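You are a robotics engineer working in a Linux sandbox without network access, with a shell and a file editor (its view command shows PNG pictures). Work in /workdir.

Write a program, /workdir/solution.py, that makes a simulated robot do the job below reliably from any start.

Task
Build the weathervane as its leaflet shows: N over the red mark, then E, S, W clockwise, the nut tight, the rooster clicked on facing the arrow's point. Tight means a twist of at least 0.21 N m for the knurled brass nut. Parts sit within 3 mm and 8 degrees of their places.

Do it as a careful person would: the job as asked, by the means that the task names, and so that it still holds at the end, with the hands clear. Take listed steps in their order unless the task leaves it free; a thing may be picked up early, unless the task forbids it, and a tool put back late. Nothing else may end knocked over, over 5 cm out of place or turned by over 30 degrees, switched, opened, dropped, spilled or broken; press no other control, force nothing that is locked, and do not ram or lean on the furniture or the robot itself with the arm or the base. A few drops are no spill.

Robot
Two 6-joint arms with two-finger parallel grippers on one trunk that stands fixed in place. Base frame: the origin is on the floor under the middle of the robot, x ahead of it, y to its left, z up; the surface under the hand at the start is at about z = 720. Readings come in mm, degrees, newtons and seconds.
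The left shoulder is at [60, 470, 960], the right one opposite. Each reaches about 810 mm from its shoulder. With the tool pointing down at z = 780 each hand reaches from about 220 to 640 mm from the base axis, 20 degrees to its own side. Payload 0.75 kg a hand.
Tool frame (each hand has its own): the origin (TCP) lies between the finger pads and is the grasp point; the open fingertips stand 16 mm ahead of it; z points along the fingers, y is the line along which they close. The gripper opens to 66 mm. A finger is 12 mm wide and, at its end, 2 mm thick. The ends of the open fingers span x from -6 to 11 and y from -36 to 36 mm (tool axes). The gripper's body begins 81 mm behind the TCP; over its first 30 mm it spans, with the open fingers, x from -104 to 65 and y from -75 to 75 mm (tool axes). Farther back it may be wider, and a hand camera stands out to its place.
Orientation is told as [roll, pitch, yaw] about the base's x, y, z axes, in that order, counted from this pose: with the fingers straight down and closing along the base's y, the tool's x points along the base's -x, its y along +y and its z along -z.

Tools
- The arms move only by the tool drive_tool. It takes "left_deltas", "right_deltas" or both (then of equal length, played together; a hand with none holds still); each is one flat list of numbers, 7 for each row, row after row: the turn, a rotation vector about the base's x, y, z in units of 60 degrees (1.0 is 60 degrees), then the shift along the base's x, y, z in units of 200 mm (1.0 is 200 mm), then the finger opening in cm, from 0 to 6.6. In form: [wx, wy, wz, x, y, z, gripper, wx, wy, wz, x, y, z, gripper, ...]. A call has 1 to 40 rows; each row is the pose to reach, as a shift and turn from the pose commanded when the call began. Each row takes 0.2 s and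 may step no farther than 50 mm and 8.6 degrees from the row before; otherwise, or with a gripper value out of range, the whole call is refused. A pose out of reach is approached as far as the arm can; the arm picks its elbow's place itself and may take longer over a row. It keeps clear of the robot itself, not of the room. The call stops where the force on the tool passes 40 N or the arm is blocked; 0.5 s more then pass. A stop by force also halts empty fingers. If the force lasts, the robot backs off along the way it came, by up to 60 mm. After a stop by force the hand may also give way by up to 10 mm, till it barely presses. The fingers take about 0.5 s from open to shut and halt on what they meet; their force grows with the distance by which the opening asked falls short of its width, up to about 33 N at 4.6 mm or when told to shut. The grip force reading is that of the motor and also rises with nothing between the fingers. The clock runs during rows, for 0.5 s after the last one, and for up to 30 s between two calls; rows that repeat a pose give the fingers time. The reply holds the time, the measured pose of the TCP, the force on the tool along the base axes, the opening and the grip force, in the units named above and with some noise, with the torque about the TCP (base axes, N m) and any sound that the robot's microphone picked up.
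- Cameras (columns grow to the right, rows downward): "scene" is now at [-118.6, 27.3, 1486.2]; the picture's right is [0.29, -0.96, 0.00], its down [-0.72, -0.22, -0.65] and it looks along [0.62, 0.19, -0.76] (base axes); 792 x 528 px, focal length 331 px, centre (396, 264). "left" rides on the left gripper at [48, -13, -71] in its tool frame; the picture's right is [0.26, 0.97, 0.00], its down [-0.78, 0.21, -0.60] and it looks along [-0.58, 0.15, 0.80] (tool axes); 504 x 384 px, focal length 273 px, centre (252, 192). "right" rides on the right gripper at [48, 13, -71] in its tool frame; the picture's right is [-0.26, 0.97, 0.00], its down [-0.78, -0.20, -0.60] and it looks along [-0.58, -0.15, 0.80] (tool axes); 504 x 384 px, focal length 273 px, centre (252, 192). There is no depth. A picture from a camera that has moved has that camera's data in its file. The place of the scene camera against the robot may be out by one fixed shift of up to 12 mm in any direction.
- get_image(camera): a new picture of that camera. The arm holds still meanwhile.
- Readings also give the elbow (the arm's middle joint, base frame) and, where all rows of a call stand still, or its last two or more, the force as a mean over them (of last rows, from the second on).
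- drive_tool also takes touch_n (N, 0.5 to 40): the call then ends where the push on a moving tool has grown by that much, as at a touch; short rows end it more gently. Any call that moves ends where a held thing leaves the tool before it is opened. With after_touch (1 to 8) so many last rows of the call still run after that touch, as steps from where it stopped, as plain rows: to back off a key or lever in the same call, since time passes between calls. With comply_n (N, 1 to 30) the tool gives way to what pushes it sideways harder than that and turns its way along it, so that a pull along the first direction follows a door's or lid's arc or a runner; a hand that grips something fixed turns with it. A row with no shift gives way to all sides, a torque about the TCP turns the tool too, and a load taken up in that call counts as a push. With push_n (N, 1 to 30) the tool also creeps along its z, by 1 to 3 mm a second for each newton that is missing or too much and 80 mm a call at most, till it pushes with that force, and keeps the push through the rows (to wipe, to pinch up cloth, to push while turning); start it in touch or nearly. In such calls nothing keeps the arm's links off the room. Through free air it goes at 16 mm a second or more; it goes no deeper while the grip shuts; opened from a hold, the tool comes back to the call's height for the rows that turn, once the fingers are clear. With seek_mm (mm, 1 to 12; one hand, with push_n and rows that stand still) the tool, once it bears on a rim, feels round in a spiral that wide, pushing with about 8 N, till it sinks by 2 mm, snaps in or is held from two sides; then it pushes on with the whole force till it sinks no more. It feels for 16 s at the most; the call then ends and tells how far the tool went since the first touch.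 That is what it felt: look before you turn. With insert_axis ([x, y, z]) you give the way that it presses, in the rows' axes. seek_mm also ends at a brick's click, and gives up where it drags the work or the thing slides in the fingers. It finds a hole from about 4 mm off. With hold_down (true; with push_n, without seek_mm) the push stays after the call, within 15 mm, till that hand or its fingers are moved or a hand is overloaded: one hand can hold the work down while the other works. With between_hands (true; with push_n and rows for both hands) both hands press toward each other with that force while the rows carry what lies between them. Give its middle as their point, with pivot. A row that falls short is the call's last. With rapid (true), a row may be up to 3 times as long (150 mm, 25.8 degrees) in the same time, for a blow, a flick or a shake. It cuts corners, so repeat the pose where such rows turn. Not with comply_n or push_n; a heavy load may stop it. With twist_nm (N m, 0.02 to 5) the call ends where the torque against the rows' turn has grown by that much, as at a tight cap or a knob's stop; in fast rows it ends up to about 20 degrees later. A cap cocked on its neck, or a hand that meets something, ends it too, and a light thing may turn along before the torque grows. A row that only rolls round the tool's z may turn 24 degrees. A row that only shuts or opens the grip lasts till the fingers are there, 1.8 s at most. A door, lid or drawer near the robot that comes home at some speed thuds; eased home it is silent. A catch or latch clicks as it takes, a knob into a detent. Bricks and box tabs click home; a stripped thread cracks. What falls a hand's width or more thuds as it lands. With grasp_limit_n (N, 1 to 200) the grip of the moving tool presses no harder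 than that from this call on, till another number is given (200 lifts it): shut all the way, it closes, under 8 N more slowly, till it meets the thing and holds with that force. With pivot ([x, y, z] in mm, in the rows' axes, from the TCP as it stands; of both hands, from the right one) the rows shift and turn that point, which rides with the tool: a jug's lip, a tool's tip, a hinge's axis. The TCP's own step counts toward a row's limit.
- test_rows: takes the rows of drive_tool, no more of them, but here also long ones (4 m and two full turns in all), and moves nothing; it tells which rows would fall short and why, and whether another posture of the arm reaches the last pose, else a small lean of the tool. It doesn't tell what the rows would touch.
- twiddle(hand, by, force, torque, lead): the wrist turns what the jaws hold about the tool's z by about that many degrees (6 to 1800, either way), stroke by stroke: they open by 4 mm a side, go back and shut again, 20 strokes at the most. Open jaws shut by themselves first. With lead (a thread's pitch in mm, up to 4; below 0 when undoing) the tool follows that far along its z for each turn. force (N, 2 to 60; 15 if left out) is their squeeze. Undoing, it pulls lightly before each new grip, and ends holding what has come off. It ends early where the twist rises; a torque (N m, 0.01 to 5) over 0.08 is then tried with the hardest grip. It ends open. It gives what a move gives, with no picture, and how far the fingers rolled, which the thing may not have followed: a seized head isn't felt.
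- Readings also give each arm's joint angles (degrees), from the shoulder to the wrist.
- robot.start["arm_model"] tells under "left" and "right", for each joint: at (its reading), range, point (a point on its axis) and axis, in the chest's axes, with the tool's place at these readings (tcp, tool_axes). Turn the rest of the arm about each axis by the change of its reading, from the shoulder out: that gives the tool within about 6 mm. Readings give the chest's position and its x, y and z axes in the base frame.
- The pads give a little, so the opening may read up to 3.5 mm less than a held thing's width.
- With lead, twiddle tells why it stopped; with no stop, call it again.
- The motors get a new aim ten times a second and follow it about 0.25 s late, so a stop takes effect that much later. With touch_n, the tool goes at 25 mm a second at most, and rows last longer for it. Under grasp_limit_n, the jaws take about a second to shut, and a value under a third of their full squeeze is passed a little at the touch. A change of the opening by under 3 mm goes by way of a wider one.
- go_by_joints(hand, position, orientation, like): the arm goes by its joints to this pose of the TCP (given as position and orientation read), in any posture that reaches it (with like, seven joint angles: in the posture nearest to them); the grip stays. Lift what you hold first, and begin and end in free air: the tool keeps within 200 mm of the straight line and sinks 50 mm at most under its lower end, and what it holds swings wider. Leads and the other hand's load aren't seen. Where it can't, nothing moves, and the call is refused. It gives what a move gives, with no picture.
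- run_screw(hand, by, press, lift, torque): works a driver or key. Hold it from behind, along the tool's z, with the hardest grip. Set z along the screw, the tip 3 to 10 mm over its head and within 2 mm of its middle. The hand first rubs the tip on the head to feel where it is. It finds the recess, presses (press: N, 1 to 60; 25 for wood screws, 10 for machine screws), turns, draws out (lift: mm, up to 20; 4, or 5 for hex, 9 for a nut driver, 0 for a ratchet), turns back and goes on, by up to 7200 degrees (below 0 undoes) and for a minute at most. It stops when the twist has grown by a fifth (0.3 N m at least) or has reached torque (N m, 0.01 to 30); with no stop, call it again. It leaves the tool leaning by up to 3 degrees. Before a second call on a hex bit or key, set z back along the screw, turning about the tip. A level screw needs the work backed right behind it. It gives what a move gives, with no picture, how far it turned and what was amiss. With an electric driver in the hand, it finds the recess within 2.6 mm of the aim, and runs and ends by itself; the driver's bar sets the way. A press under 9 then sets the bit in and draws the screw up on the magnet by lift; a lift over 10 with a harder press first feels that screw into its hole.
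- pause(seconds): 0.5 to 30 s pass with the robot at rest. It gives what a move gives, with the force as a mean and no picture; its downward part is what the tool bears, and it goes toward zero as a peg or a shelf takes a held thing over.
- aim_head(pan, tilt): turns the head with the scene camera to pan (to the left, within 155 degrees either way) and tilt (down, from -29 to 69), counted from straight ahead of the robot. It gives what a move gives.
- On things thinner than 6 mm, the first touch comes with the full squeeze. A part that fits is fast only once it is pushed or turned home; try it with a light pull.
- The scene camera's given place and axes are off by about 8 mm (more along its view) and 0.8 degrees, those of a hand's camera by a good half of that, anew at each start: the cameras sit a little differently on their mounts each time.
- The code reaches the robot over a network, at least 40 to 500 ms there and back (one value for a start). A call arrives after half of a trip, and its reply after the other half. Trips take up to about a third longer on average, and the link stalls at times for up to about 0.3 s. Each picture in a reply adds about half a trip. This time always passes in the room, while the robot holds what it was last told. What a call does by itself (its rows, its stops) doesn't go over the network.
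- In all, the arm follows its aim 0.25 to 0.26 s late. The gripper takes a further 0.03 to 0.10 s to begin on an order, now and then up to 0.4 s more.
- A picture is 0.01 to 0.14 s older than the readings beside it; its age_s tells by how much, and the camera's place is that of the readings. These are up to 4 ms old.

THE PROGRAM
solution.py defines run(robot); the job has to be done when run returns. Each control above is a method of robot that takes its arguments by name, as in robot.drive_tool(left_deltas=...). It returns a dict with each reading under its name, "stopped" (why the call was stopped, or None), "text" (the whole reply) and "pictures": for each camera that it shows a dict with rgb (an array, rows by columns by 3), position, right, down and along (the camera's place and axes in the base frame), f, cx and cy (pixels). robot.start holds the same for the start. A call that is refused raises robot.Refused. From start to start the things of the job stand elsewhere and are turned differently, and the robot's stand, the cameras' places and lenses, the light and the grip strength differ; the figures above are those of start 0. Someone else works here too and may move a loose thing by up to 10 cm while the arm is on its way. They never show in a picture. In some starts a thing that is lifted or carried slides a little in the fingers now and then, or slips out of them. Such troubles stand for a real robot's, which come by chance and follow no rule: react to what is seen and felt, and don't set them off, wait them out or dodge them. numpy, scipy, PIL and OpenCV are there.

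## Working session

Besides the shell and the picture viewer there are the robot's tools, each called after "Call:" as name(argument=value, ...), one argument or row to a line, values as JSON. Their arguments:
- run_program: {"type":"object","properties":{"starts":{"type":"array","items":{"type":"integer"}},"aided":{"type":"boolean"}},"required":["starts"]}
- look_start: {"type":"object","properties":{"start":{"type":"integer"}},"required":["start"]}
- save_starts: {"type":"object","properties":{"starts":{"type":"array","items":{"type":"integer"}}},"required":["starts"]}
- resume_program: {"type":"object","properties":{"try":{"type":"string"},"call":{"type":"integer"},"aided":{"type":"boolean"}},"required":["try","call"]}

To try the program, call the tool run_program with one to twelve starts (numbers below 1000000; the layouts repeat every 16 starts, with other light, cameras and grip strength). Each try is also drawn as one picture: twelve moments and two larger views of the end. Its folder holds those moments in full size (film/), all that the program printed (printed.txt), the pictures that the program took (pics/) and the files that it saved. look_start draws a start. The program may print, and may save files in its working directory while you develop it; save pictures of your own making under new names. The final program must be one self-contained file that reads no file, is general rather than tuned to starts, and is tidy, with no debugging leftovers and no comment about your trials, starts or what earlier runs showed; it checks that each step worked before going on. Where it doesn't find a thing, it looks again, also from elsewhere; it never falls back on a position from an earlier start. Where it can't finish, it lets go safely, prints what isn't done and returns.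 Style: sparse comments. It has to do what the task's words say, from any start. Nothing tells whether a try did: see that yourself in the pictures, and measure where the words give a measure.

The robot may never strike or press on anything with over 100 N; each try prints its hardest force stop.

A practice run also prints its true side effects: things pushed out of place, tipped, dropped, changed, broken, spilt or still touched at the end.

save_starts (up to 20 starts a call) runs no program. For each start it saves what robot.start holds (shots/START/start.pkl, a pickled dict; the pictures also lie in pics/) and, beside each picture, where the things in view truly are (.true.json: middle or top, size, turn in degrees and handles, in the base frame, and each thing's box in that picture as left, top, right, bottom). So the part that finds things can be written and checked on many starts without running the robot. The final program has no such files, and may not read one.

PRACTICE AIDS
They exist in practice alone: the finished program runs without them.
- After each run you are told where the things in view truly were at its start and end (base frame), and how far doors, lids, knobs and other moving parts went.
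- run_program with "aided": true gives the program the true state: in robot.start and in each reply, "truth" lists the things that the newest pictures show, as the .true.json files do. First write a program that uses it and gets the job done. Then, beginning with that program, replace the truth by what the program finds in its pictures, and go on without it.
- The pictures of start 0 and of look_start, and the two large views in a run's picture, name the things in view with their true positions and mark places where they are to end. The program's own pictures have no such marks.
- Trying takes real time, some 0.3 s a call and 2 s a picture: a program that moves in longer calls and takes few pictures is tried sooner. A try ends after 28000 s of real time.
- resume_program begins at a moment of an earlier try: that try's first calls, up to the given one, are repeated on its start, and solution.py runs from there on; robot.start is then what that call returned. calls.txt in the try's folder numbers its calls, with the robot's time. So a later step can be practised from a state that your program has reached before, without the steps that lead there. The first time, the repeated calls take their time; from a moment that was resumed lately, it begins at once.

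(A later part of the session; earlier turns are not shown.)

```bash
cd /workdir/dev; cat p0_head.py p1_geom.py p2_models.py p3_vision.py
```

```text
import math
from contextlib import suppress
from functools import cache, partial
from itertools import cycle, islice, product

import cv2
import numpy as np
from scipy.optimize import linear_sum_assignment
from scipy.sparse.csgraph import dijkstra
from scipy.spatial import cKDTree
from scipy.spatial.transform import Rotation

DEG = np.pi / 180
UP = np.array([0.0, 0.0, 1.0])


def unit(v):
    v = np.asarray(v, float)
    return v / (np.linalg.norm(v, axis=-1, keepdims=True) + 1e-12)


def wrap(angle, period=360.0):
    return (angle + period / 2) % period - period / 2


def rot(v):
    return cv2.Rodrigues(np.asarray(v, float))[0]


def rotvec(R):
    return Rotation.from_matrix(R[:3, :3]).as_rotvec()


def frame(p=(0, 0, 0), R=None):
    T = np.eye(4)
    T[:3, 3] = p
    if R is not None:
        T[:3, :3] = R
    return T


def shift(x, y, z):
    return frame((x, y, z))


def rx(angle):
    c, s = math.cos(angle * DEG), math.sin(angle * DEG)
    return np.array([[1, 0, 0, 0], [0, c, -s, 0], [0, s, c, 0], [0, 0, 0, 1]])


def ry(angle):
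    c, s = math.cos(angle * DEG), math.sin(angle * DEG)
    return np.array([[c, 0, s, 0], [0, 1, 0, 0], [-s, 0, c, 0], [0, 0, 0, 1]])


def rz(angle):
    c, s = math.cos(angle * DEG), math.sin(angle * DEG)
    return np.array([[c, -s, 0, 0], [s, c, 0, 0], [0, 0, 1, 0], [0, 0, 0, 1]])


def inv(T):
    return frame(-T[:3, :3].T @ T[:3, 3], T[:3, :3].T)


def apply(T, points):
    return np.asarray(points, float) @ T[:3, :3].T + T[:3, 3]


def twist(d):
    return frame(d[:3], rot(d[3:]))


def untwist(T):
    return np.r_[T[:3, 3], rotvec(T)]


def apart(a, b):
    """Distance (mm) and angle (degrees) between two poses."""
    cosine = ((a[:3, :3] * b[:3, :3]).sum() - 1) / 2
    return np.linalg.norm(a[:3, 3] - b[:3, 3]), math.degrees(math.acos(min(1, max(-1, cosine))))


def blend(a, b, count):
    turn, way = rotvec(inv(a) @ b), b[:3, 3] - a[:3, 3]
    return [frame(a[:3, 3] + way * t, a[:3, :3] @ rot(turn * t)) for t in np.arange(1, count + 1) / count]


def adjoint(T):
    """Carries a small motion (shift, turn) from the frame T into its parent."""
    R, A = T[:3, :3], np.zeros((6, 6))
    A[:3, :3] = A[3:, 3:] = R
    x, y, z = T[:3, 3]
    A[:3, 3:] = np.array([[0, -z, y], [z, 0, -x], [-y, x, 0]]) @ R
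    return A


def heading(T):
    return np.degrees(np.arctan2(T[1, 0] - T[0, 1], T[0, 0] + T[1, 1]))


def lean(T):
    return np.degrees(np.arccos(np.clip(T[2, 2], -1, 1)))


def spread(xy, z, tilt, yaw):
    return np.diag(np.array([xy, xy, z, tilt * DEG, tilt * DEG, yaw * DEG]) ** 2)


# ---------------------------------------------------------------- shapes

def ring(radius, z, n=24):
    a = (np.arange(n) + 0.5) * 2 * np.pi / n
    return np.c_[radius * np.cos(a), radius * np.sin(a), np.full(n, float(z))]


def rect(wx, wy, z, x=0.0, y=0.0):
    return np.array([[x + i * wx / 2, y + j * wy / 2, z] for i, j in ((1, 1), (-1, 1), (-1, -1), (1, -1))])


def box(wx, wy, z0, z1, x=0.0, y=0.0):
    return np.array([rect(wx, wy, z0, x, y), rect(wx, wy, z1, x, y)])


def lathe(*profile, n=24):
    return np.array([ring(r, z, n) for r, z in profile])


def plate(outline, thickness):
    return np.array([[(x, y, z) for x, z in outline] for y in (-thickness / 2, thickness / 2)], float)


def stroke(a, b, width, thickness):
    a, b = np.array(a, float), np.array(b, float)
    side = unit(b - a)[::-1] * (-width / 2, width / 2)
    return plate([a - side, b - side, b + side, a + side], thickness)


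def oval(x, z, wx, wz, n=20):
    return ring(0.5, 0, n)[:, :2] * (wx, wz) + (x, z)


def facets(rings):
    """Face planes and edges of the convex solid that is spanned by a stack of rings."""
    k, n = rings.shape[:2]
    after = np.roll(rings, -1, 1)
    side = np.cross(after[1:] - rings[:-1], rings[1:] - after[:-1]).reshape(-1, 3)
    caps = np.cross(rings[[0, -1]], after[[0, -1]]).sum(1)
    normals = unit(np.r_[caps[:1], side, caps[1:]])
    middles = np.r_[[rings[0].mean(0)], (rings[:-1] + after[1:]).reshape(-1, 3) / 2, [rings[-1].mean(0)]]
    normals *= np.sign(((middles - rings.mean((0, 1))) * normals).sum(1))[:, None]
    face = np.r_[np.zeros(n, int), 1 + np.arange(len(side)), np.full(n, len(side) + 1)].reshape(k + 1, n)
    starts = np.r_[rings.reshape(-1, 3), rings[:-1].reshape(-1, 3)]
    ends = np.r_[after.reshape(-1, 3), rings[1:].reshape(-1, 3)]
    one = np.r_[face[:-1].ravel(), face[1:-1].ravel()]
    two = np.r_[face[1:].ravel(), np.roll(face[1:-1], 1, 1).ravel()]
    return np.c_[normals, (normals * middles).sum(1)], np.stack([starts, ends, normals[one], normals[two]], 1)


def skin(solids, step):
    """Points all over the surfaces of boxes and wedges."""
    points = []
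    for (a, b, c, d), (e, f, g, h) in np.asarray(solids, float):
        for p, q, r, s in ((a, b, c, d), (e, f, g, h), (a, b, f, e), (b, c, g, f), (c, d, h, g), (d, a, e, h)):
            u, v = (np.linspace(0, 1, int(np.linalg.norm(sides, axis=1).max() / step) + 2)[:, None]
                    for sides in ([q - p, r - s], [s - p, r - q]))
            points.append(((p + u * (q - p)) * (1 - v[:, None]) + (s + u * (r - s)) * v[:, None]).reshape(-1, 3))
    return np.unique(np.concatenate(points).round(2), axis=0)


class Shape:
    """Convex solids plus outlines drawn on them, with points sampled along all edges."""

    def __init__(self, solids, marks=(), step=1.5):
        self.solids = [np.asarray(s, float) for s in solids]
        parts = [facets(s) for s in self.solids]
        self.planes = [p for p, _ in parts]
        self.middles = np.array([s.mean((0, 1)) for s in self.solids])
        self.radii = np.array([np.linalg.norm(s - m, axis=2).max() for s, m in zip(self.solids, self.middles)])
        self.corners = np.concatenate([s.reshape(-1, 3) for s in self.solids])
        self.low, self.high = self.corners.min(0), self.corners.max(0)
        self.middle, self.radius = (self.low + self.high) / 2, np.linalg.norm(self.high - self.low) / 2
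        groups = [e for _, e in parts]
        for line, normal in marks:
            normals = np.tile(normal, (len(line), 1))
            groups.append(np.stack([line, np.roll(line, -1, 0), normals, normals], 1))
        self.edges = np.concatenate(groups)
        a, b, n1, n2 = self.edges.transpose(1, 0, 2)
        length = np.linalg.norm(b - a, axis=1)
        count = np.maximum(1, np.round(length / step)).astype(int)
        edge = np.repeat(np.arange(len(a)), count)
        part = np.concatenate([(np.arange(c) + 0.5) / c for c in count])
        points, n1, n2 = a[edge] + part[:, None] * (b - a)[edge], n1[edge], n2[edge]
        bend = (n1 * n2).sum(1)[:, None]
        drawn = np.repeat(np.arange(len(groups)), [len(g) for g in groups])[edge] >= len(parts)
        under1 = self.contains(points + 0.3 * unit(n1 * bend - n2) + 0.1 * n1)
        under2 = self.contains(points + 0.3 * unit(n2 * bend - n1) + 0.1 * n2)
        meets = self.contains(points + 0.15 * (n1 + n2))
        keep = (drawn | ~(under1 | under2) | (meets & ~(under1 & under2))) & (length[edge] > 0.2)
        self.edge, self.part = edge[keep], part[keep]
        self.points, self.n1, self.n2 = points[keep], n1[keep], n2[keep]
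        self.along = ((b - a) / count[:, None])[self.edge]
        self.sharp = (drawn | (bend[:, 0] < 0.8))[keep]

    def contains(self, points, margin=0.0):
        inside = np.zeros(len(points), bool)
        for planes, middle, radius in zip(self.planes, self.middles, self.radii):
            near = np.flatnonzero(((points - middle) ** 2).sum(1) < (radius + margin) ** 2)
            inside[near] |= (points[near] @ planes[:, :3].T - planes[:, 3] < margin).all(1)
        return inside

    def gap(self, points, limit):
        """How far the points stay outside the shape, up to the limit."""
        points = points[((points > self.low - limit) & (points < self.high + limit)).all(1)]
        if len(points):
            near = ((points[:, None] - self.middles) ** 2).sum(2) < (self.radii + limit) ** 2
            for k in np.flatnonzero(near.any(0)):
                limit = min(limit, (points[near[:, k]] @ self.planes[k][:, :3].T - self.planes[k][:, 3]).max(1).min())
        return limit

    def hides(self, eye, points, margin):
        """Which of the points lie behind a solid (grown by margin) as seen from the eye."""
        ray = points - eye
        far = np.linalg.norm(ray, axis=1)
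        ray = ray / far[:, None]
        offset = self.middles - eye
        ahead = ray @ offset.T
        near = (offset ** 2).sum(1) - ahead ** 2 < (self.radii + max(margin, 0)) ** 2
        hidden = np.zeros(len(points), bool)
        for k in np.flatnonzero(near.any(0)):
            i = np.flatnonzero(near[:, k] & ~hidden)
            planes = self.planes[k]
            rate = ray[i] @ planes[:, :3].T
            t = (planes[:, 3] + margin - planes[:, :3] @ eye) / np.where(np.abs(rate) < 1e-9, 1e-9, rate)
            enter = np.where(rate <= -1e-9, t, 0).max(1, initial=0)
            leave = np.where(rate > -1e-9, t, np.inf).min(1)
            hidden[i] = enter < np.minimum(leave, far[i] - max(margin, 0))
        return hidden

    def outline(self, eye):
        """Indices of the edge points that show from the eye, and which of them are contour."""
        view = eye - self.points
        front1, front2 = (view * self.n1).sum(1) > 0, (view * self.n2).sum(1) > 0
        i = np.flatnonzero((front1 != front2) | (front1 & self.sharp))
        i = i[~self.hides(eye, self.points[i], -0.12)]
        return i, (front1 != front2)[i]


# ---------------------------------------------------------------- the kit, the gripper

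TABLE = 720.0
BOARD_TOP = 9.0
ROD_TOP, LEDGE = 205.0, 165.8
SLOT_RADIUS = 66.1
HOLDERS = [(130, -97), (200, -97), (130, -35), (200, -35)]
LETTERS = "NESW"


def ball(radius, height, hole):
    a = np.linspace(-1, 1, 7) * np.arcsin(height / 2 / radius)
    return Shape([lathe(*zip(radius * np.cos(a), height / 2 + radius * np.sin(a)))],
                 [(ring(hole, height), UP), (ring(hole, 0), -UP)])


def letter(*lines, overlap=0.0):
    solids = [box(12, 4.7, 0, 13.3), box(27.8, 4.7, 13.3, 16.7)]
    for line in lines:
        for a, b in zip(np.array(line[:-1], float), np.array(line[1:], float)):
            solids.append(stroke(a - overlap * unit(b - a), b + overlap * unit(b - a), 4.7, 4.7))
    return Shape(solids, step=1.0)


def holed(solids, hole, height):
    return Shape(solids, [(hole + (0, 0, height), UP), (hole, -UP)])


def make_shapes():
    square = rect(9.2, 9.2, 0)
    quarters = [rz(90 * k) for k in range(4)]
    shapes = {
        "board": Shape([box(540, 280, 0, BOARD_TOP)] + [box(27.9, 15.8, BOARD_TOP, 21, x, y) for x, y in HOLDERS], step=3),
        "base": Shape([[rect(112, 112, 0), rect(114.2, 114.2, 1.2), rect(114.2, 114.2, 18.8), rect(112, 112, 20)], box(7.7, 7.7, 20, LEDGE),
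                       lathe((2.85, LEDGE), (2.85, 180), n=12), lathe((2.4, 180), (2.4, 203), (0.9, ROD_TOP), n=12)],
                      [(np.array([(-26.2, -31.7, 20), (26.2, -31.7, 20), (0, -53.9, 20)]), UP)], 2.0),
        "block": Shape([box(78, 61, 0, 41)], [(ring(4, 41, 12), UP)]),
        "cupola": holed([box(55.8, 55.8, 0, 52)], square, 52),
        "roof": holed([[rect(72, 72, 0), rect(72, 72, 2.9), rect(21.8, 21.8, 21.2)], box(21.8, 21.8, 21.2, 34)], square, 34),
        "large ball": ball(17.9, 28, 5.65),
        "small ball": ball(13.3, 20, 5.65),
        "nut": holed([lathe((8.5, 0), (8.5, 2.3), n=12), lathe((13.7, 2.3), (13.7, 14))], ring(3.1, 0, 12), 14),
        "cross": Shape([box(23.6, 23.6, 0, 16)]
                       + [apply(q, s) for q in quarters for s in (box(43.6, 4.8, 3.2, 8, 33.6), box(21.7, 13.6, 0, 16, SLOT_RADIUS))],
                       [(square + (0, 0, 16), UP), (square, -UP)] + [(apply(q, rect(13.1, 5.9, 16, SLOT_RADIUS)), UP) for q in quarters]),
        "N": letter([(-11.05, 16), (-11.05, 50)], [(11.05, 16), (11.05, 50)], [(-11.1, 48.8), (11.1, 18.5)]),
        "E": letter([(-9.8, 16), (-9.8, 50.3)], [(-9.8, 48), (11.4, 48)], [(-9.8, 33.2), (7.4, 33.2)], [(-9.8, 18.3), (11.4, 18.3)]),
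        "S": letter([(10.7, 43.9), (4.3, 48.1), (-4.5, 48.1), (-10.2, 43.4), (-9.8, 37.6), (-4, 34.4), (5.2, 32.8), (10.4, 29),
                     (10.7, 23.2), (5, 19.2), (-3.9, 19.1), (-10, 23.2)], overlap=0.8),
        "W": letter([(-16.3, 49.6), (-8, 17.8), (0, 41.6), (8, 17.8), (16.3, 49.6)]),
        "arrow": Shape([lathe((8.85, 0), (8.85, 22.5)), lathe((2.6, 22.5), (2.6, 32), (1, 34), n=12), box(127, 4.7, 16.2, 21.1, 0.8),
                        plate([(64.3, 6.1), (93.9, 18.7), (64.3, 31.3)], 4.6)]
                       + [plate([(-93.6, 18.7 + s), (-85, 18.7), (-59.1, 18.7), (-69, 18.7 + s)], 2.6) for s in (-12.7, 12.7)]),
        "rooster": Shape([lathe((7.85, 0), (7.85, 15), (4.3, 19.5), n=16), plate([(-4.2, 19.5), (4.2, 19.5), (6.2, 32), (-6.2, 32)], 5.9),
                          plate(oval(0, 45.3, 51.7, 33.3), 5.9), plate(oval(-3, 46.2, 29.7, 15.6), 6.7),
                          plate([(10, 57), (18.4, 79), (28.7, 76), (28.7, 58.5), (24.6, 42)], 5.9),
                          plate(oval(24.8, 80.7, 13.9, 13.9, 12), 5.9), plate(oval(31.9, 71.4, 5.5, 11, 10), 4.6),
                          plate([(30, 83.3), (39, 80.3), (30, 78.5)], 4)]
                         + [plate(oval(23.8 + 6.25 * i, 90.6 - 2 * abs(i), 6.2, 11.7, 10), 4.6) for i in (-1, 0, 1)]
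                         + [plate(feather, 4.4) for feather in (
                             [(-16.6, 57.7), (-18.8, 76.2), (-24.6, 87.3), (-32.9, 91.7), (-31.9, 76), (-28, 50)],
                             [(-36.1, 79.8), (-45.1, 79.8), (-39.8, 68), (-27, 52), (-27, 70)],
                             [(-43.1, 68.9), (-51.5, 65.9), (-44.8, 58.8), (-27, 49), (-28, 60)],
                             [(-46.5, 57.6), (-51.6, 52), (-42.9, 47.2), (-24, 45.7), (-28, 54)])]),
    }
    return shapes


def finger_solid(side, *sections):
    return [[(a, side * inner, z), (b, side * inner, z), (b, side * outer, z), (a, side * outer, z)]
            for a, b, inner, outer, z in sections]


SHAPES = make_shapes()
UNMARKED = Shape(SHAPES["base"].solids, step=2.0)
ROD = Shape(SHAPES["base"].solids[1:], step=1.0)
TIP, KNEE = (8.9, -1.1, 0.16, 1.7, 16), (19.6, -20.2, 5.44, 25.7, -38)
WINDOWS = {side: np.array([(2.7, 1.92 * side, -2), (9.9, 5.44 * side, -38), (-10.2, 5.44 * side, -38)]) for side in (-1, 1)}
FINGERS = {side: Shape([finger_solid(side, TIP, KNEE)], step=8) for side in (-1, 1)}
KNUCKLES = {side: Shape([finger_solid(side, KNEE, (29, -29, 6.5, 32, -52)),
                         finger_solid(side, (29, -29, 6.5, 32, -52), (29, -29, 8, 38, -82))], step=8) for side in (-1, 1)}
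HOUSING = Shape([box(68, 152, -125, -81), box(76, 80, -235, -125), box(78, 54, -160, -100, -69)], step=20)
CAMERA_CASE = {side: box(36, 28, -100, -62, 50, -13 * side) for side in (-1, 1)}
FINGER_SKIN = {side: np.r_[skin(FINGERS[side].solids, 3.5), skin(KNUCKLES[side].solids, 7)] for side in (-1, 1)}
BODY_SKIN = {side: skin(HOUSING.solids + [CAMERA_CASE[side]], 10) for side in (-1, 1)}
LIMB = Shape([box(330, 70, -35, 35, 150)], step=40)
LIMB_SKIN = skin(LIMB.solids, 25)
TRUNK_PLATE = Shape([box(400, 1400, 600, 835, -25)], step=200)
CLUTTER = Shape([box(2400, 600, 0, 330, 0, 620), box(600, 1200, 0, 700, -760, 720)], step=400)
UNSEEN = Shape([box(760, 560, 0, 105, 0, 40)], step=400)


# ---------------------------------------------------------------- edge fitting

BINS = 8


def camera_pose(picture):
    u, _, vt = np.linalg.svd(np.c_[picture["right"], picture["down"], picture["along"]])
    return frame(picture["position"], u @ vt)


class View:
    """One picture with the gradient maps that the fitting needs."""

    def __init__(self, picture):
        self.rgb = np.ascontiguousarray(picture["rgb"])
        self.f = float(picture["f"])
        self.centre = np.array([picture["cx"], picture["cy"]]) - 0.5
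        self.size = np.array(self.rgb.shape[1::-1])
        self.told = camera_pose(picture)
        smooth = cv2.GaussianBlur(self.rgb.astype(np.float32), (0, 0), 0.7)
        gain = 140 / (cv2.GaussianBlur(smooth.mean(2), (0, 0), 2.5)[..., None] + 40)
        self.gx = cv2.Scharr(smooth, -1, 1, 0) * gain / 32
        self.gy = cv2.Scharr(smooth, -1, 0, 1) * gain / 32
        self.maps = {}

    def project(self, points):
        return points[..., :2] / np.maximum(points[..., 2:], 1.0) * self.f + self.centre

    def rays(self, pixels):
        flat = (np.asarray(pixels, float) - self.centre) / self.f
        return np.concatenate([flat, np.ones_like(flat[..., :1])], -1)

    def holds(self, pixels, border=3):
        return ((pixels > border) & (pixels < self.size - 1 - border)).all(-1)

    def sample(self, image, pixels):
        pixels = pixels.astype(np.float32)
        return cv2.remap(image, pixels[..., 0], pixels[..., 1], cv2.INTER_LINEAR, borderMode=cv2.BORDER_REPLICATE)

    def response(self, reach):
        """For each edge direction, how clearly such an edge runs within reach of each pixel."""
        if reach not in self.maps:
            xx, yy, xy = ((a * b).sum(2) for a, b in ((self.gx, self.gx), (self.gy, self.gy), (self.gx, self.gy)))
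            total = xx + yy + 60
            disc = cv2.getStructuringElement(cv2.MORPH_ELLIPSE, (2 * reach - 1, 2 * reach - 1))
            maps = []
            for a in np.arange(BINS) * 2 * np.pi / BINS:
                agree = np.maximum(0, ((xx - yy) * float(np.cos(a)) + xy * float(2 * np.sin(a))) / total) ** 2
                maps.append(cv2.GaussianBlur(cv2.dilate(agree, disc), (0, 0), 0.5 * reach + 0.2))
            maps = np.array(maps)
            self.maps[reach] = (120 * (maps - 0.5 * np.roll(maps, BINS // 2, 0))).astype(np.int8)
        return self.maps[reach]

    def crossings(self, pixels, normals, reach, keep=3):
        """The clearest edges along each normal: their offsets and their weights."""
        steps = np.arange(-reach - 1, reach + 1.1, 0.5)
        tangents = normals[:, ::-1] * (-1, 1)
        line = pixels[:, None] + steps[:, None] * normals[:, None]
        gx, gy = (sum(self.sample(g, line + k * tangents[:, None]) for k in (-1.2, 0, 1.2)) / 3
                  for g in (self.gx, self.gy))
        nx, ny = normals.T[:, :, None, None]
        power = ((gx * nx + gy * ny) ** 2).sum(2) - 2 * ((gy * nx - gx * ny) ** 2).sum(2)
        s = np.sqrt(np.maximum(power, 0)).astype(np.float32)
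        rival = cv2.dilate(s, np.ones((1, 13), np.uint8))[:, 1:-1]
        before, here, after = s[:, :-2], s[:, 1:-1], s[:, 2:]
        weight = (here > before) * (here >= after) * here ** 2 / (here ** 2 + 20) * np.sqrt(here / (rival + 1e-6))
        offset = steps[1:-1] + 0.25 * (before - after) / np.minimum(before - 2 * here + after, -1e-6)
        best = np.argsort(-weight, 1)[:, :keep]
        weight = np.take_along_axis(weight, best, 1)
        return np.where(weight > 0, np.take_along_axis(offset, best, 1), 0), weight


class Trace:
    """The edge points of a shape that show in a view; pose and covers are in the camera's frame."""

    def __init__(self, view, shape, pose, covers=(), most=400):
        self.view = view
        i, contour = shape.outline(inv(pose)[:3, 3])
        points = apply(pose, shape.points[i])
        length = np.linalg.norm(view.project(apply(pose, shape.points[i] + shape.along[i])) - view.project(points), axis=1)
        weight = np.minimum(length, 12) * np.where(contour, 1.0, 0.6)
        shows = (points[:, 2] > 25) & view.holds(view.project(points))
        for other, where, margin in covers:
            if shows.any():
                back = inv(where)
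                shows[shows] = ~other.hides(back[:3, 3], apply(back, points[shows]), margin)
        self.length = weight[shows].sum()
        self.share = self.length / (weight.sum() + 1e-9)
        i, weight = i[shows], weight[shows]
        if len(i) > most:
            picks = np.searchsorted(np.cumsum(weight), (np.arange(most) + 0.5) * self.length / most)
            picks, weight = np.unique(picks, return_counts=True)
            i = i[picks]
        self.index, self.points, self.along = i, shape.points[i], shape.along[i]
        self.weight = weight / (weight.sum() + 1e-9)

    def at(self, pose):
        """Pixels, edge normals, and the pixels' rates under a small motion in the shape's frame."""
        points = apply(pose, self.points)
        pixels = self.view.project(points)
        normals = unit(self.view.project(apply(pose, self.points + 0.1 * self.along)) - pixels)[:, ::-1] * (1, -1)
        depth = np.maximum(points[:, 2], 1.0)[:, None, None]
        rate = (pose[:2, :3] - points[:, :2, None] / depth * pose[2, :3]) * self.view.f / depth
        return pixels, normals, np.concatenate([rate, np.cross(self.points[:, None], rate)], 2)

    def agreement(self, pixels, normals, reach, every=1):
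        maps = self.view.response(reach)
        bins = np.round(np.arctan2(normals[::every, 1], normals[::every, 0]) / np.pi * BINS).astype(int) % BINS
        at = np.clip(np.round(pixels).astype(int), 0, self.view.size - 1)
        return maps[bins, at[..., 1], at[..., 0]] @ self.weight[::every] / (120 * self.weight[::every].sum())


class Fit:
    """A measured pose, the information in it, and the share of the edges that were found."""

    def __init__(self, pose, information, score, merit, trace):
        self.pose, self.information, self.score, self.merit, self.trace = pose, information, score, merit, trace


def polish(trace, prior, root, z, reaches):
    """Pulls the edge points onto the picture's edges; the pose is prior @ twist(root @ z)."""
    trust = trace.weight * np.clip(trace.length / 12, 3, 60) / 0.5 ** 2
    for reach, widths in reaches:
        pixels, normals, rate = trace.at(prior @ twist(root @ z))
        J = np.einsum("ni,nij->nj", normals, rate)
        A = J @ root
        offsets, weights = trace.view.crossings(pixels, normals, reach)
        step = np.zeros(6)
        for width in widths:
            like = weights * np.exp(-0.5 * ((offsets - (A @ step)[:, None]) / width) ** 2)
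            belief = like / (like.sum(1, keepdims=True) + 0.15) * trust[:, None] / max(1, width) ** 2
            step = np.linalg.solve(A.T * belief.sum(1) @ A + np.eye(6), A.T @ (belief * offsets).sum(1) - z)
        z = z + step
    score = (weights * np.exp(-0.5 * (offsets - (A @ step)[:, None]) ** 2)).max(1) @ trace.weight
    merit = score * np.clip(trace.length / 5, 10, 80) - 0.5 * z @ z
    return z, Fit(prior @ twist(root @ z), J.T * belief.sum(1) @ J, score, merit, trace)


def measure(view, shape, prior, covariance, covers=()):
    """The pose near the prior at which the shape's edges fit the view best, or None if it doesn't show."""
    trace = Trace(view, shape, prior, covers, 240)
    if trace.length < 25:
        return None
    values, vectors = np.linalg.eigh(covariance)
    root = vectors * np.sqrt(np.maximum(values, 1e-12))
    pixels, normals, rate = trace.at(prior)
    flow = rate @ root
    doubt = np.sqrt((flow ** 2).sum((1, 2)) @ trace.weight)
    starts = np.zeros((1, 6))
    if doubt > 1.5:
        rng = np.random.default_rng(0)
        cloud = rng.normal(size=(int(np.clip(25 * doubt ** 2, 400, 4000)), 6)) * 1.3
        metric = np.einsum("n,nij,nik->jk", trace.weight, flow, flow)
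        for reach in (4, 4, 2, 2, 1) if doubt > 5 else (2, 2, 1):
            moved = pixels[::2] + np.tensordot(cloud, flow[::2], (1, 2))
            value = 60 * trace.agreement(moved, normals, reach, 2) - 0.5 * (cloud ** 2).sum(1)
            leaders = []
            for _ in range(16):
                leaders.append(cloud[value.argmax()])
                apart = cloud - leaders[-1]
                value[((apart @ metric) * apart).sum(1) < (reach + 0.5) ** 2] = -1e9
            jitter = np.linalg.cholesky(np.linalg.inv(metric / (0.55 * reach) ** 2 + 4 * np.eye(6)))
            cloud = np.r_[leaders, np.repeat(leaders, 40, 0) + rng.normal(size=(640, 6)) @ jitter.T]
        starts = np.r_[starts, leaders[:4]]
    z, _ = max((polish(trace, prior, root, z, [(4, (2, 1.4, 1)), (2, (1, 0.8))]) for z in starts),
               key=lambda found: found[1].merit)
    trace = Trace(view, shape, prior @ twist(root @ z), covers)
    if trace.length < 25:
        return None
    return polish(trace, prior, root, z, [(3, (1.2, 1, 0.8)), (2, (0.8, 0.7, 0.7))])[1]
```

```bash
cd /workdir/dev; cat p4_belief.py p5_arm.py p6_rig.py
```

```text
# ---------------------------------------------------------------- kinematics

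SIDES = {"left": 1, "right": -1}
LOW = np.array([-170.0, -100, 22, -170, -100, -170])
HIGH = np.array([170.0, 68, 170, 170, 120, 170])
UPPER, FOREARM, HAND = (59.55, 0, 300), 300.0, 199.75
FLANGE = shift(HAND, 0, 0) @ ry(90)
AXES = (2, 1, 1, 0, 1, 0)


def links(q):
    """The frame behind each joint, and the tool's, seen from the shoulder."""
    frames = [rz(q[0])]
    for step in (ry(q[1]), shift(*UPPER) @ ry(q[2] - 90), shift(FOREARM, 0, 0) @ rx(q[3]), ry(q[4]), rx(q[5]), FLANGE):
        frames.append(frames[-1] @ step)
    return frames


def joint_rates(frames):
    axes = np.array([T[:3, k] for T, k in zip(frames, AXES)])
    return np.r_[np.cross([T[:3, 3] for T in frames[:6]], axes).T, axes.T] * DEG


def joints_for(tools):
    """Elbow-up joint angles for tool poses seen from the shoulder; NaN where out of reach."""
    x, y, z = np.moveaxis(tools[..., :3, 3] - HAND * tools[..., :3, 2], -1, 0)
    upper, slant = np.hypot(UPPER[0], UPPER[2]), np.arctan2(UPPER[0], UPPER[2])
    cosine = (x * x + y * y + z * z - upper ** 2 - FOREARM ** 2) / (2 * upper * FOREARM)
    bend, turn = np.arccos(np.where(np.abs(cosine) < 1, cosine, np.nan)), np.arctan2(y, x)
    lift = np.arctan2(np.hypot(x, y), z) - np.arctan2(FOREARM * np.sin(bend), upper + FOREARM * cosine)
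    c, s, up, out = (v[..., None] for v in (np.cos(turn), np.sin(turn), np.cos(lift + bend), np.sin(lift + bend)))
    X, Y, Z = np.moveaxis(tools[..., :3, :3], -2, 0)
    radial, across = c * X + s * Y, c * Y - s * X
    ahead, above = out * radial + up * Z, out * Z - up * radial
    wrist = np.arctan2(across[..., 2], -above[..., 2]), np.arccos(np.clip(ahead[..., 2], -1, 1)), np.arctan2(ahead[..., 1], -ahead[..., 0])
    return np.degrees(np.stack([turn, lift - slant, bend + slant, *wrist], -1))


def strain(q):
    """How awkward postures are: stretched out, near the wrist's dead point or near a limit."""
    over = np.maximum(((-999, -999, 45, -110, 35, -125) - q) / (1, 1, 15, 40, 12, 25), (q - (999, 999, 145, 110, 105, 125)) / (1, 1, 15, 40, 10, 25))
    return np.nan_to_num((np.maximum(over, 0) ** 2).sum(-1), nan=np.inf)


def pointing(bearing, tilt=0.0, roll=0.0):
    """Fingers down, then tilted toward the bearing."""
    return rz(bearing) @ ry(-tilt) @ rz(roll) @ ry(180)


def backed(tool, distance):
    return tool @ shift(0, 0, -distance)


def raised(pose, height):
    return shift(0, 0, height) @ pose


# ---------------------------------------------------------------- what is known, and how well

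class Belief:
    """A Kalman filter over the errors of the arms, of the cameras and of all the parts' poses."""

    def __init__(self):
        self.nodes = []
        self.covariance = np.zeros((0, 0))

    def add(self, node, covariance):
        n = len(self.covariance)
        self.covariance = np.pad(self.covariance, (0, 6))
        self.covariance[n:, n:] = covariance
        self.nodes.append(node)
        return slice(n, n + 6)

    def between(self, viewer, node):
        """The node's pose in the viewer's frame, and its rates under the state's errors."""
        pose = node.pose()
        if viewer is None:
            return pose, adjoint(inv(pose)) @ node.rates()
        return inv(viewer.pose()) @ pose, adjoint(inv(pose)) @ (node.rates() - viewer.rates())

    def predict(self, viewer, node):
        pose, H = self.between(viewer, node)
        return pose, H @ self.covariance @ H.T + 1e-9 * np.eye(6)

    def absorb(self, H, information, pull):
        across = self.covariance @ H.T
        gain = across @ np.linalg.inv(np.eye(len(H)) + information @ H @ across)
        self.covariance = self.covariance - gain @ information @ across.T
        self.covariance = (self.covariance + self.covariance.T) / 2
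        step = gain @ pull
        for node in self.nodes:
            node.correct(step[node.slot])

    def observe(self, viewer, node, fit, noise):
        """Takes in a fit that was made with this belief as its prior."""
        pose, H = self.between(viewer, node)
        prior = H @ self.covariance @ H.T + 1e-9 * np.eye(6)
        offset = untwist(inv(pose) @ fit.pose)
        soften = np.linalg.inv(np.eye(6) + fit.information @ noise)
        self.absorb(H, soften @ fit.information, soften @ (fit.information @ offset + np.linalg.solve(prior, offset)))

    def expect(self, viewer, node, pose, covariance):
        """Takes in that the node stands at this pose in the viewer's frame."""
        now, H = self.between(viewer, node)
        information = np.linalg.inv(covariance)
        self.absorb(H, information, information @ untwist(inv(now) @ pose))


class Node:
    """A frame whose pose in its parent (None: the room) is uncertain."""

    def __init__(self, belief, parent, local, covariance):
        self.belief, self.parent, self.local = belief, parent, local
        self.slot = belief.add(self, covariance)

    def pose(self):
        return self.local if self.parent is None else self.parent.pose() @ self.local

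    def own_rates(self):
        return adjoint(self.pose())

    def rates(self):
        J = np.zeros((6, len(self.belief.covariance))) if self.parent is None else self.parent.rates()
        J[:, self.slot] = self.own_rates()
        return J

    def correct(self, step):
        self.local = self.local @ twist(step)

    def loosen(self, covariance):
        self.belief.covariance[self.slot, self.slot] += covariance

    def fade(self, kept, covariance):
        self.belief.covariance[self.slot] *= kept
        self.belief.covariance[:, self.slot] *= kept
        self.loosen((1 - kept ** 2) * covariance)

    def put(self, parent, local, covariance):
        self.parent, self.local = parent, local
        self.fade(0.0, covariance)

    def attach(self, parent):
        self.local, H = self.belief.between(parent, self)
        self.parent = parent
        P = self.belief.covariance
        P[self.slot] = H @ P
        P[:, self.slot] = P @ H.T

    def rides(self, other):
        return self.parent is other or (self.parent is not None and self.parent.rides(other))


class Joints(Node):
    """An arm's six joints, whose readings are off by fixed angles."""

    def __init__(self, belief, parent):
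        super().__init__(belief, parent, np.eye(4), np.diag(np.array([0.8, 0.8, 0.8, 2.6, 2.6, 2.6]) ** 2))
        self.offsets = np.zeros(6)
        self.read(np.zeros(6))

    def read(self, q):
        self.q = q
        self.frames = links(q + self.offsets)
        self.local = self.frames[-1]

    def own_rates(self):
        return adjoint(self.parent.pose()) @ joint_rates(self.frames)

    def correct(self, step):
        self.offsets = self.offsets + step
        self.read(self.q)


# ---------------------------------------------------------------- one arm

OPEN = 66.0
FLEX = spread(0.45, 0.45, 0.12, 0.12)
FRICTION = np.array([0.17, 1.1, 0.42, 0.13, 0.22, 0.2])
SOFTNESS = np.array([0.0, 0.2, 0.09, 0.4, 0.2, 0.0])
MASSES = ((1, 0.79, (20, 0, 207)), (2, 0.32, (105, 0, 0)), (3, 0.41, (-50, 0, 0)), (4, 0.12, (46, 0, 0)), (5, 0.6, (100, 0, 10)))


class Trouble(Exception):
    """A step didn't work out."""


def sag(q):
    """How far the arm's own weight bends each joint, in degrees."""
    frames = links(q)
    rates, torque = joint_rates(frames) / DEG, np.zeros(6)
    for link, mass, centre in MASSES:
        x, y, _ = apply(frames[link], centre)
        torque[:link + 1] -= (mass * 9.81e-3 * (rates[2] + rates[3] * y - rates[4] * x))[:link + 1]
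    return SOFTNESS * torque


class Arm:
    def __init__(self, rig, side):
        self.rig, self.side, self.sign = rig, side, SIDES[side]
        self.mirror = np.array([-1, 1, 1, -1, 1, -1]) if side == "left" else np.ones(6)
        self.origin = shift(60, 470 * self.sign, 960)
        start = rig.robot.start
        self.mount = inv(self.told(start)) @ camera_pose(start["pictures"][side])
        self.stand = Node(rig.belief, rig.trunk, self.origin, spread(3, 2, 0.3, 0.1))
        self.joints = Joints(rig.belief, self.stand)
        self.flange = Node(rig.belief, self.joints, np.eye(4), spread(0.6, 0.6, 0.2, 0.2))
        self.tool = Node(rig.belief, self.flange, np.eye(4), FLEX)
        self.camera = Node(rig.belief, self.tool, self.mount, spread(3, 4.5, 0.5, 0.5))
        self.home = np.array([-20.0 * self.sign, -25, 100, 0, 85, -20.0 * self.sign])
        self.asked = self.opening = self.gripped = OPEN
        self.way, self.bias, self.band = np.zeros(6), np.zeros(6), FRICTION.copy()
        self.aim = self.wanted = self.held = self.plan = None
        self.note(start)

    def told(self, reply):
        roll, pitch, yaw = reply[self.side + "_orientation"]
        return shift(*reply[self.side + "_position"]) @ rz(yaw) @ ry(pitch) @ rx(roll) @ ry(180)

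    def note(self, reply):
        self.reply, self.opening = reply, reply[self.side + "_opening"]
        self.note_pose(self.told(reply), np.delete(reply[self.side + "_joint angles"], 2) * self.mirror, 0.05)

    def note_pose(self, told, q, doubt):
        """Joint angles from the tool's pose, which is read more finely than they are."""
        weights = np.array([1, 1, 1, 1500, 1500, 1500]) / 0.05
        guess = q
        for _ in range(2):
            frames = links(q)
            A = adjoint(inv(frames[-1])) @ joint_rates(frames) * weights[:, None]
            miss = untwist(inv(self.origin @ frames[-1]) @ told) * weights
            q = q + np.linalg.solve(A.T @ A + np.eye(6) / doubt ** 2, A.T @ miss + (guess - q) / doubt ** 2)
        self.tool.fade(np.exp(-np.linalg.norm(q - self.joints.q) / 25), FLEX)
        self.joints.read(q)

    @property
    def q(self):
        return self.joints.q

    def frames(self, q):
        """Where the links and the tool truly are at these readings."""
        stand = self.stand.pose()
        frames = [stand @ T for T in links(q + self.joints.offsets)]
        return frames[:6] + [frames[6] @ self.flange.local @ self.tool.local]

    def solve(self, tools):
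        """The joint readings at which the tool truly has these poses; NaN where out of reach."""
        q = joints_for(inv(self.stand.pose()) @ np.asarray(tools) @ inv(self.flange.local @ self.tool.local)) - self.joints.offsets
        return np.where(((q > LOW) & (q < HIGH)).all(-1, keepdims=True), q, np.nan)

    def line(self, poses, step):
        """Joint angles along straight lines through the poses, or None if the arm can't keep to them."""
        tools = [poses[0]]
        for a, b in zip(poses, poses[1:]):
            distance, angle = apart(a, b)
            tools += blend(a, b, int(max(distance / step, angle / 4)) + 1)
        path = self.solve(tools)
        return path if (np.abs(np.diff(path, axis=0)) < 8 + step).all() else None

    def skin(self, frames, opening):
        fingers = [FINGER_SKIN[s] + (0, s * opening / 2, 0) for s in (-1, 1)]
        return np.r_[apply(frames[6], np.concatenate(fingers + [BODY_SKIN[self.sign]])), apply(frames[2], LIMB_SKIN)]

    def solids(self, q=None):
        frames = self.frames(self.q if q is None else q)
        fingers = [(shapes[s], frames[6] @ shift(0, s * self.opening / 2, 0)) for shapes in (FINGERS, KNUCKLES) for s in (-1, 1)]
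        return fingers + [(HOUSING, frames[6]), (LIMB, frames[2])]

    def anchor(self):
        """Commands the present pose outright, so that the commanded pose is known again."""
        self.aim = self.origin @ links(self.q - sag(self.q))[-1]
        angles = Rotation.from_matrix((self.aim @ ry(180))[:3, :3]).as_euler("xyz", degrees=True)
        self.way[:], self.bias[:], self.wanted = 0, 0, self.q
        self.rig.call("go_by_joints", hand=self.side, position=self.aim[:3, 3].tolist(), orientation=angles.tolist(),
                      like=[float(a) for a in self.reply[self.side + "_joint angles"]])

    def send(self, aims, **options):
        for k in range(0, len(aims), 40):
            rows = [np.r_[rotvec(T @ inv(self.aim)) / DEG / 60, (T - self.aim)[:3, 3] / 200, self.asked / 10] for T in aims[k:k + 40]]
            reply = self.rig.call("drive_tool", **{self.side + "_deltas": np.ravel(rows).tolist()}, **options)
            self.aim = aims[k + len(rows) - 1]
            if reply["stopped"]:
                self.anchor()
            self.check_hold()
            if reply["stopped"]:
                return False
        return True

    def check_hold(self):
        if self.held and self.opening < self.gripped - max(2.5, 0.25 * self.gripped):
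            part, self.held = self.held, None
            part.lose()
            raise Trouble("the %s slipped out of the %s hand" % (part.name, self.side))

    def follow(self, path, free=True, hold=1, **options):
        """Drives through joint angles, commanding beyond them by each joint's sag and friction."""
        aims, q = [self.aim], self.q if free else self.wanted
        for goal in path:
            self.way = np.clip(self.way + (goal - q) / 0.06, -1, 1)
            self.bias *= np.exp(-np.linalg.norm(goal - q) / 60)
            aim = self.origin @ links(goal - sag(goal) - self.bias + self.band * self.way)[-1]
            distance, angle = apart(aims[-1], aim)
            aims += blend(aims[-1], aim, int(max(distance / 48, angle / 8.3)) + 1)
            q = goal
        self.wanted = q
        if not self.send(aims[1:] + aims[-1:] * hold, **options):
            return False
        if free:
            miss = np.clip(self.q - q, -0.6, 0.6)
            self.bias += 0.5 * miss
            self.band = np.clip(self.band - 0.12 * miss * self.way, 0.7 * FRICTION, 1.4 * FRICTION)
        return True

    def swing(self, waypoints):
        path = [self.q]
        for q in waypoints:
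            tools = [links(p)[-1] for p in np.linspace(path[-1], q, 7)]
            count = 6 * max(max(d / 32, a / 7) for d, a in map(apart, tools, tools[1:]))
            path += [*np.linspace(path[-1], q, int(max(count, np.abs(q - path[-1]).max() / 9)) + 2)[1:], q]
        return self.follow(path[1:-1])

    def slide(self, *poses, step=8.0, free=True):
        path = self.line([self.frames(self.q if free else self.wanted)[6], *poses], step)
        return path is not None and self.follow(path[1:], free)

    def settle(self, tool, point=(0, 0, 0), level=0.4, upright=1.5, tries=5):
        """Brings a point of the tool's frame to its place, mainly by the joints that stick least."""
        tolerance = np.array([level, level, upright, 1.0 * DEG, 1.0 * DEG, 1.0 * DEG])
        effort = np.array([1.0, 0.12, 0.2, 0.5, 1.0, 1.0])
        for _ in range(tries):
            frames = self.frames(self.q)
            here = apply(frames[6], point)
            miss = np.r_[apply(tool, point) - here, rotvec(tool @ inv(frames[6]))] / tolerance
            if max(np.hypot(*miss[:2]), np.abs(miss[2:]).max()) < 1:
                return True
            A, ease = adjoint(shift(*-here)) @ joint_rates(frames) / tolerance[:, None], effort
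            for _ in range(3):
                step = ease * np.linalg.solve((A * ease).T @ (A * ease) + 0.35 * np.eye(6), (A * ease).T @ miss)
                ease = np.where((step * self.way < 0) & (FRICTION > 0.4), 0.3 * effort, ease)
            step[1:3] *= np.abs(step[1:3]) > np.where(step * self.way < 0, 0.15, 0.03)[1:3]
            if np.abs(step).max() > 12 or not self.follow([self.q + step], hold=4):
                break
        return False

    def press(self, force, **options):
        """Lets the robot push the tool straight down by feel; rows that stand still keep it at that."""
        rows = [0, 0, 0, 0, 0, 0, self.asked / 10] * 2
        reply = self.rig.call("drive_tool", **{self.side + "_deltas": rows}, push_n=force, insert_axis=[0, 0, -1], **options)
        self.anchor()
        self.check_hold()

    def relax(self):
        """Stops pushing: commands the pose at which the arm now stands."""
        self.way[:] = 0
        self.follow([self.q])

    def grip(self, opening):
        self.asked = float(np.clip(opening, 0, OPEN))
        self.send([self.aim] * 2)


# ---------------------------------------------------------------- both arms among the parts

FIT_NOISE = spread(0.15, 0.2, 0.2, 0.2)
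SIGHT = unit((0.0, 0.25, 1.0))
LOOKOUTS = np.array([pointing(bearing, tilt, roll) for bearing in range(0, 360, 15) for tilt in range(0, 76, 15)
                     for roll in ((0, 180, 90, -90) if tilt else (0,))])
SWEEP = np.array([1, 1, 0.8, 0.4, 0.4, 0.2])
DETOURS = ((50, 0, 0), (110, 0, 0), (0, 50, 0), (0, 120, 0), (0, 220, 30), (70, 90, 0), (0, 30, 90), (0, 150, 120))


class Part(Node):
    def __init__(self, belief, name):
        super().__init__(belief, None, np.eye(4), np.zeros((6, 6)))
        self.name, self.shape = name, SHAPES[name]
        self.known = self.built = False

    def set(self, parent, local, covariance):
        self.put(parent, local, covariance)
        self.known = True

    def lose(self):
        self.attach(None)
        self.known = self.built = False


class Room:
    """What one arm has to keep clear of, as things stand now or in a scene (poses by name)."""

    def __init__(self, rig, arm, scene=None, others=(None,)):
        self.arm = arm
        things = [(UNSEEN, rig.parts["board"].pose(), 0)] if rig.searching else []
        scene = scene or {p.name: p.pose() for p in rig.known() if not p.rides(arm.tool)}
        things += [(SHAPES[name], pose, 0) for name, pose in scene.items()]
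        things += [(TRUNK_PLATE, np.eye(4), 5), (CLUTTER, scene["board"], 0)]
        things += [(shape, pose, 15) for q in others for shape, pose in rig.other(arm).solids(q)]
        self.things = [(shape, inv(pose), extra) for shape, pose, extra in things]
        corners = [(apply(pose, shape.corners), extra) for shape, pose, extra in things]
        self.low = np.array([c.min(0) - extra for c, extra in corners])
        self.high = np.array([c.max(0) + extra for c, extra in corners])

    def gap(self, points, limit):
        low, high = points.min(0), points.max(0)
        limit = min(limit, low[2] - TABLE)
        for k in np.flatnonzero(((low < self.high + limit) & (high > self.low - limit)).all(1)):
            shape, back, extra = self.things[k]
            limit = shape.gap(apply(back, points), limit + extra) - extra
        return limit

    def arm_gap(self, q, opening, limit, load=None):
        frames = self.arm.frames(q)
        limit = self.gap(self.arm.skin(frames, opening), limit)
        return limit if load is None else self.gap(apply(frames[6], load), limit)

    def route(self, goal, margin):
        """Postures by way of which the arm gets to the goal with the margin kept, or None."""
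        arm = self.arm
        load = None if arm.held is None else apply(arm.held.local, arm.held.shape.points[::3])
        opening = max(arm.opening, arm.asked)
        ends = [(arm.frames(q)[6], self.arm_gap(q, opening, margin + 2, load)) for q in (arm.q, goal)]

        def clear(q):
            tool = arm.frames(q)[6]
            need = min(margin, *(gap - 2 + margin / 150 * apart(tool, end)[0] for end, gap in ends))
            return self.arm_gap(q, opening, need, load) > need - 0.01

        stops = [arm.q, goal, arm.home]
        for q, (tool, _) in zip(stops[:2], ends):
            inward = unit((arm.origin - tool)[:3, 3] * (1, 1, 0))
            stops += [q - lift * np.eye(6)[1] for lift in (8, 18, 30, 45)]
            stops += list(arm.solve([shift(*inward * home) @ raised(backed(tool, back), up) for back, up, home in DETOURS]))
        stops = np.array([q for q in stops if (q > LOW).all()])
        lengths = np.linalg.norm((stops[:, None] - stops) * SWEEP, axis=2)
        costs, passed = lengths + 6, set()
        while True:
            before, chain = dijkstra(costs, indices=0, return_predecessors=True)[1], [1]
            while chain[-1] > 0:
                chain.append(before[chain[-1]])
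            if chain[-1] < 0:
                return None
            for a, b in set(zip(chain, chain[1:])) - passed:
                way = np.linspace(stops[a], stops[b], int(lengths[a, b] / 2.5) + 3)
                if not all(clear(q) for k in (2, 0, 1, 3) for q in way[k::4]):
                    costs[a, b] = costs[b, a] = np.inf
                    break
                passed.add((a, b))
            else:
                return list(stops[chain[-2::-1]])


class Rig:
    def __init__(self, robot):
        self.robot, self.belief = robot, Belief()
        self.trunk = Node(self.belief, None, np.eye(4), spread(0.01, 5, 0.3, 0.01))
        self.arms = [Arm(self, side) for side in SIDES]
        self.parts = {name: Part(self.belief, name) for name in SHAPES}
        self.searching, self.heard = False, ""

    def call(self, name, **arguments):
        reply = getattr(self.robot, name)(**arguments)
        self.heard += " ".join(line for line in reply["text"].splitlines() if line.startswith("heard"))
        for arm in self.arms:
            arm.note(reply)
        return reply

    def other(self, arm):
        return self.arms[arm is self.arms[0]]

    def known(self):
        return [part for part in self.parts.values() if part.known]

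    def scene(self):
        return {part.name: part.pose() for part in self.known()}

    def covers(self, camera, *but):
        back = inv(camera)
        things = [(p.shape, p.pose(), 0.0 if p.name == "board" else 0.6) for p in self.known() if p not in but]
        things += [(shape, pose, 1.2) for arm in self.arms for shape, pose in arm.solids()]
        return [(shape, back @ pose, margin) for shape, pose, margin in things]

    def snap(self, arm):
        view = View(self.robot.get_image(camera=arm.side)["pictures"][arm.side])
        arm.note_pose(view.told @ inv(arm.mount), arm.q, 0.3)
        return view

    def fit(self, camera, view, part, least=0.42, shape=None, share=0.0):
        """Fits a part (or a piece of it) near where it is expected, and believes a fit that is good enough."""
        shape = shape or part.shape
        centred = adjoint(shift(*shape.points.mean(0)))
        noise = centred @ FIT_NOISE @ centred.T
        prior, covariance = self.belief.predict(camera, part)
        found = measure(view, shape, prior, covariance + noise, self.covers(camera.pose(), part))
        if found is None or found.trace.share < share:
            return None
        if found.score > least:
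            self.belief.observe(camera, part, found, noise)
        return found

    def fit_fingers(self, arm, view):
        fingers = Shape([FINGERS[s].solids[0] + (0, s * arm.opening / 2, 0) for s in (-1, 1)],
                        [(WINDOWS[s] + (0, s * arm.opening / 2, 0), (0, -s, 0)) for s in (-1, 1)], 1.0)
        prior, covariance = self.belief.predict(arm.camera, arm.tool)
        found = measure(view, fingers, prior, covariance + 4 * FIT_NOISE)
        if found and found.score > 0.5:
            self.belief.observe(arm.camera, arm.tool, found, 4 * FIT_NOISE)
        return found

    def travel(self, arm, goal):
        """Swings the arm to a posture, around whatever stands in the way."""
        if np.isnan(goal).any():
            raise Trouble("the %s arm can't reach there" % arm.side)
        room = Room(self, arm)
        way = room.route(goal, 30) or room.route(goal, 15) or room.route(goal, 5)
        if way is None:
            raise Trouble("the %s arm has no clear way" % arm.side)
        if not arm.swing(way):
            raise Trouble("the %s arm was stopped on its way" % arm.side)

    def park(self, arm):
        if np.abs(arm.q - arm.home).max() > 5:
            self.travel(arm, arm.home)

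    def viewpoints(self, arm, points, distances, wish, but=(), others=(None,)):
        """Postures from which the hand's camera sees the points, best first; wish rates lines of sight."""
        room, mount = Room(self, arm, others=others), arm.camera.local
        sights = np.tile(LOOKOUTS[:, :3, :3] @ mount[:3, :3] @ SIGHT, (len(distances), 1))
        rank = np.repeat(np.arange(len(distances)), len(LOOKOUTS))
        eyes = np.mean(points, 0) - np.array(distances)[rank, None] * sights
        tools = np.tile(LOOKOUTS, (len(distances), 1, 1))
        tools[:, :3, 3] = eyes - tools[:, :3, :3] @ mount[:3, 3]
        postures = arm.solve(tools)
        costs = 0.4 * strain(postures) + wish(sights) + 0.7 * rank + np.nan_to_num(np.abs(postures - arm.q).max(1)) / 150
        things = [(p.shape, inv(p.pose())) for p in self.known() if p not in but]
        things += [(shape, inv(pose)) for shape, pose in self.other(arm).solids()]
        checked = np.zeros(len(costs), bool)
        while np.isfinite(costs.min()):
            k = costs.argmin()
            if checked[k]:
                costs[k] = np.inf
                yield postures[k]
            elif room.arm_gap(postures[k], OPEN, 22) < 22:
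                costs[k] = np.inf
            else:
                hidden = np.any([shape.hides(apply(back, eyes[k]), apply(back, points), -0.3) for shape, back in things], 0)
                costs[k], checked[k] = costs[k] + 6 * hidden.mean(), True

    def face(self, arm, *arguments, **options):
        """Brings the hand's camera to the best viewpoint that it can get to."""
        arm.asked = OPEN
        for q in islice(self.viewpoints(arm, *arguments, **options), 4):
            way = Room(self, arm).route(q, 25)
            if way:
                return arm.swing(way)
        return False
```

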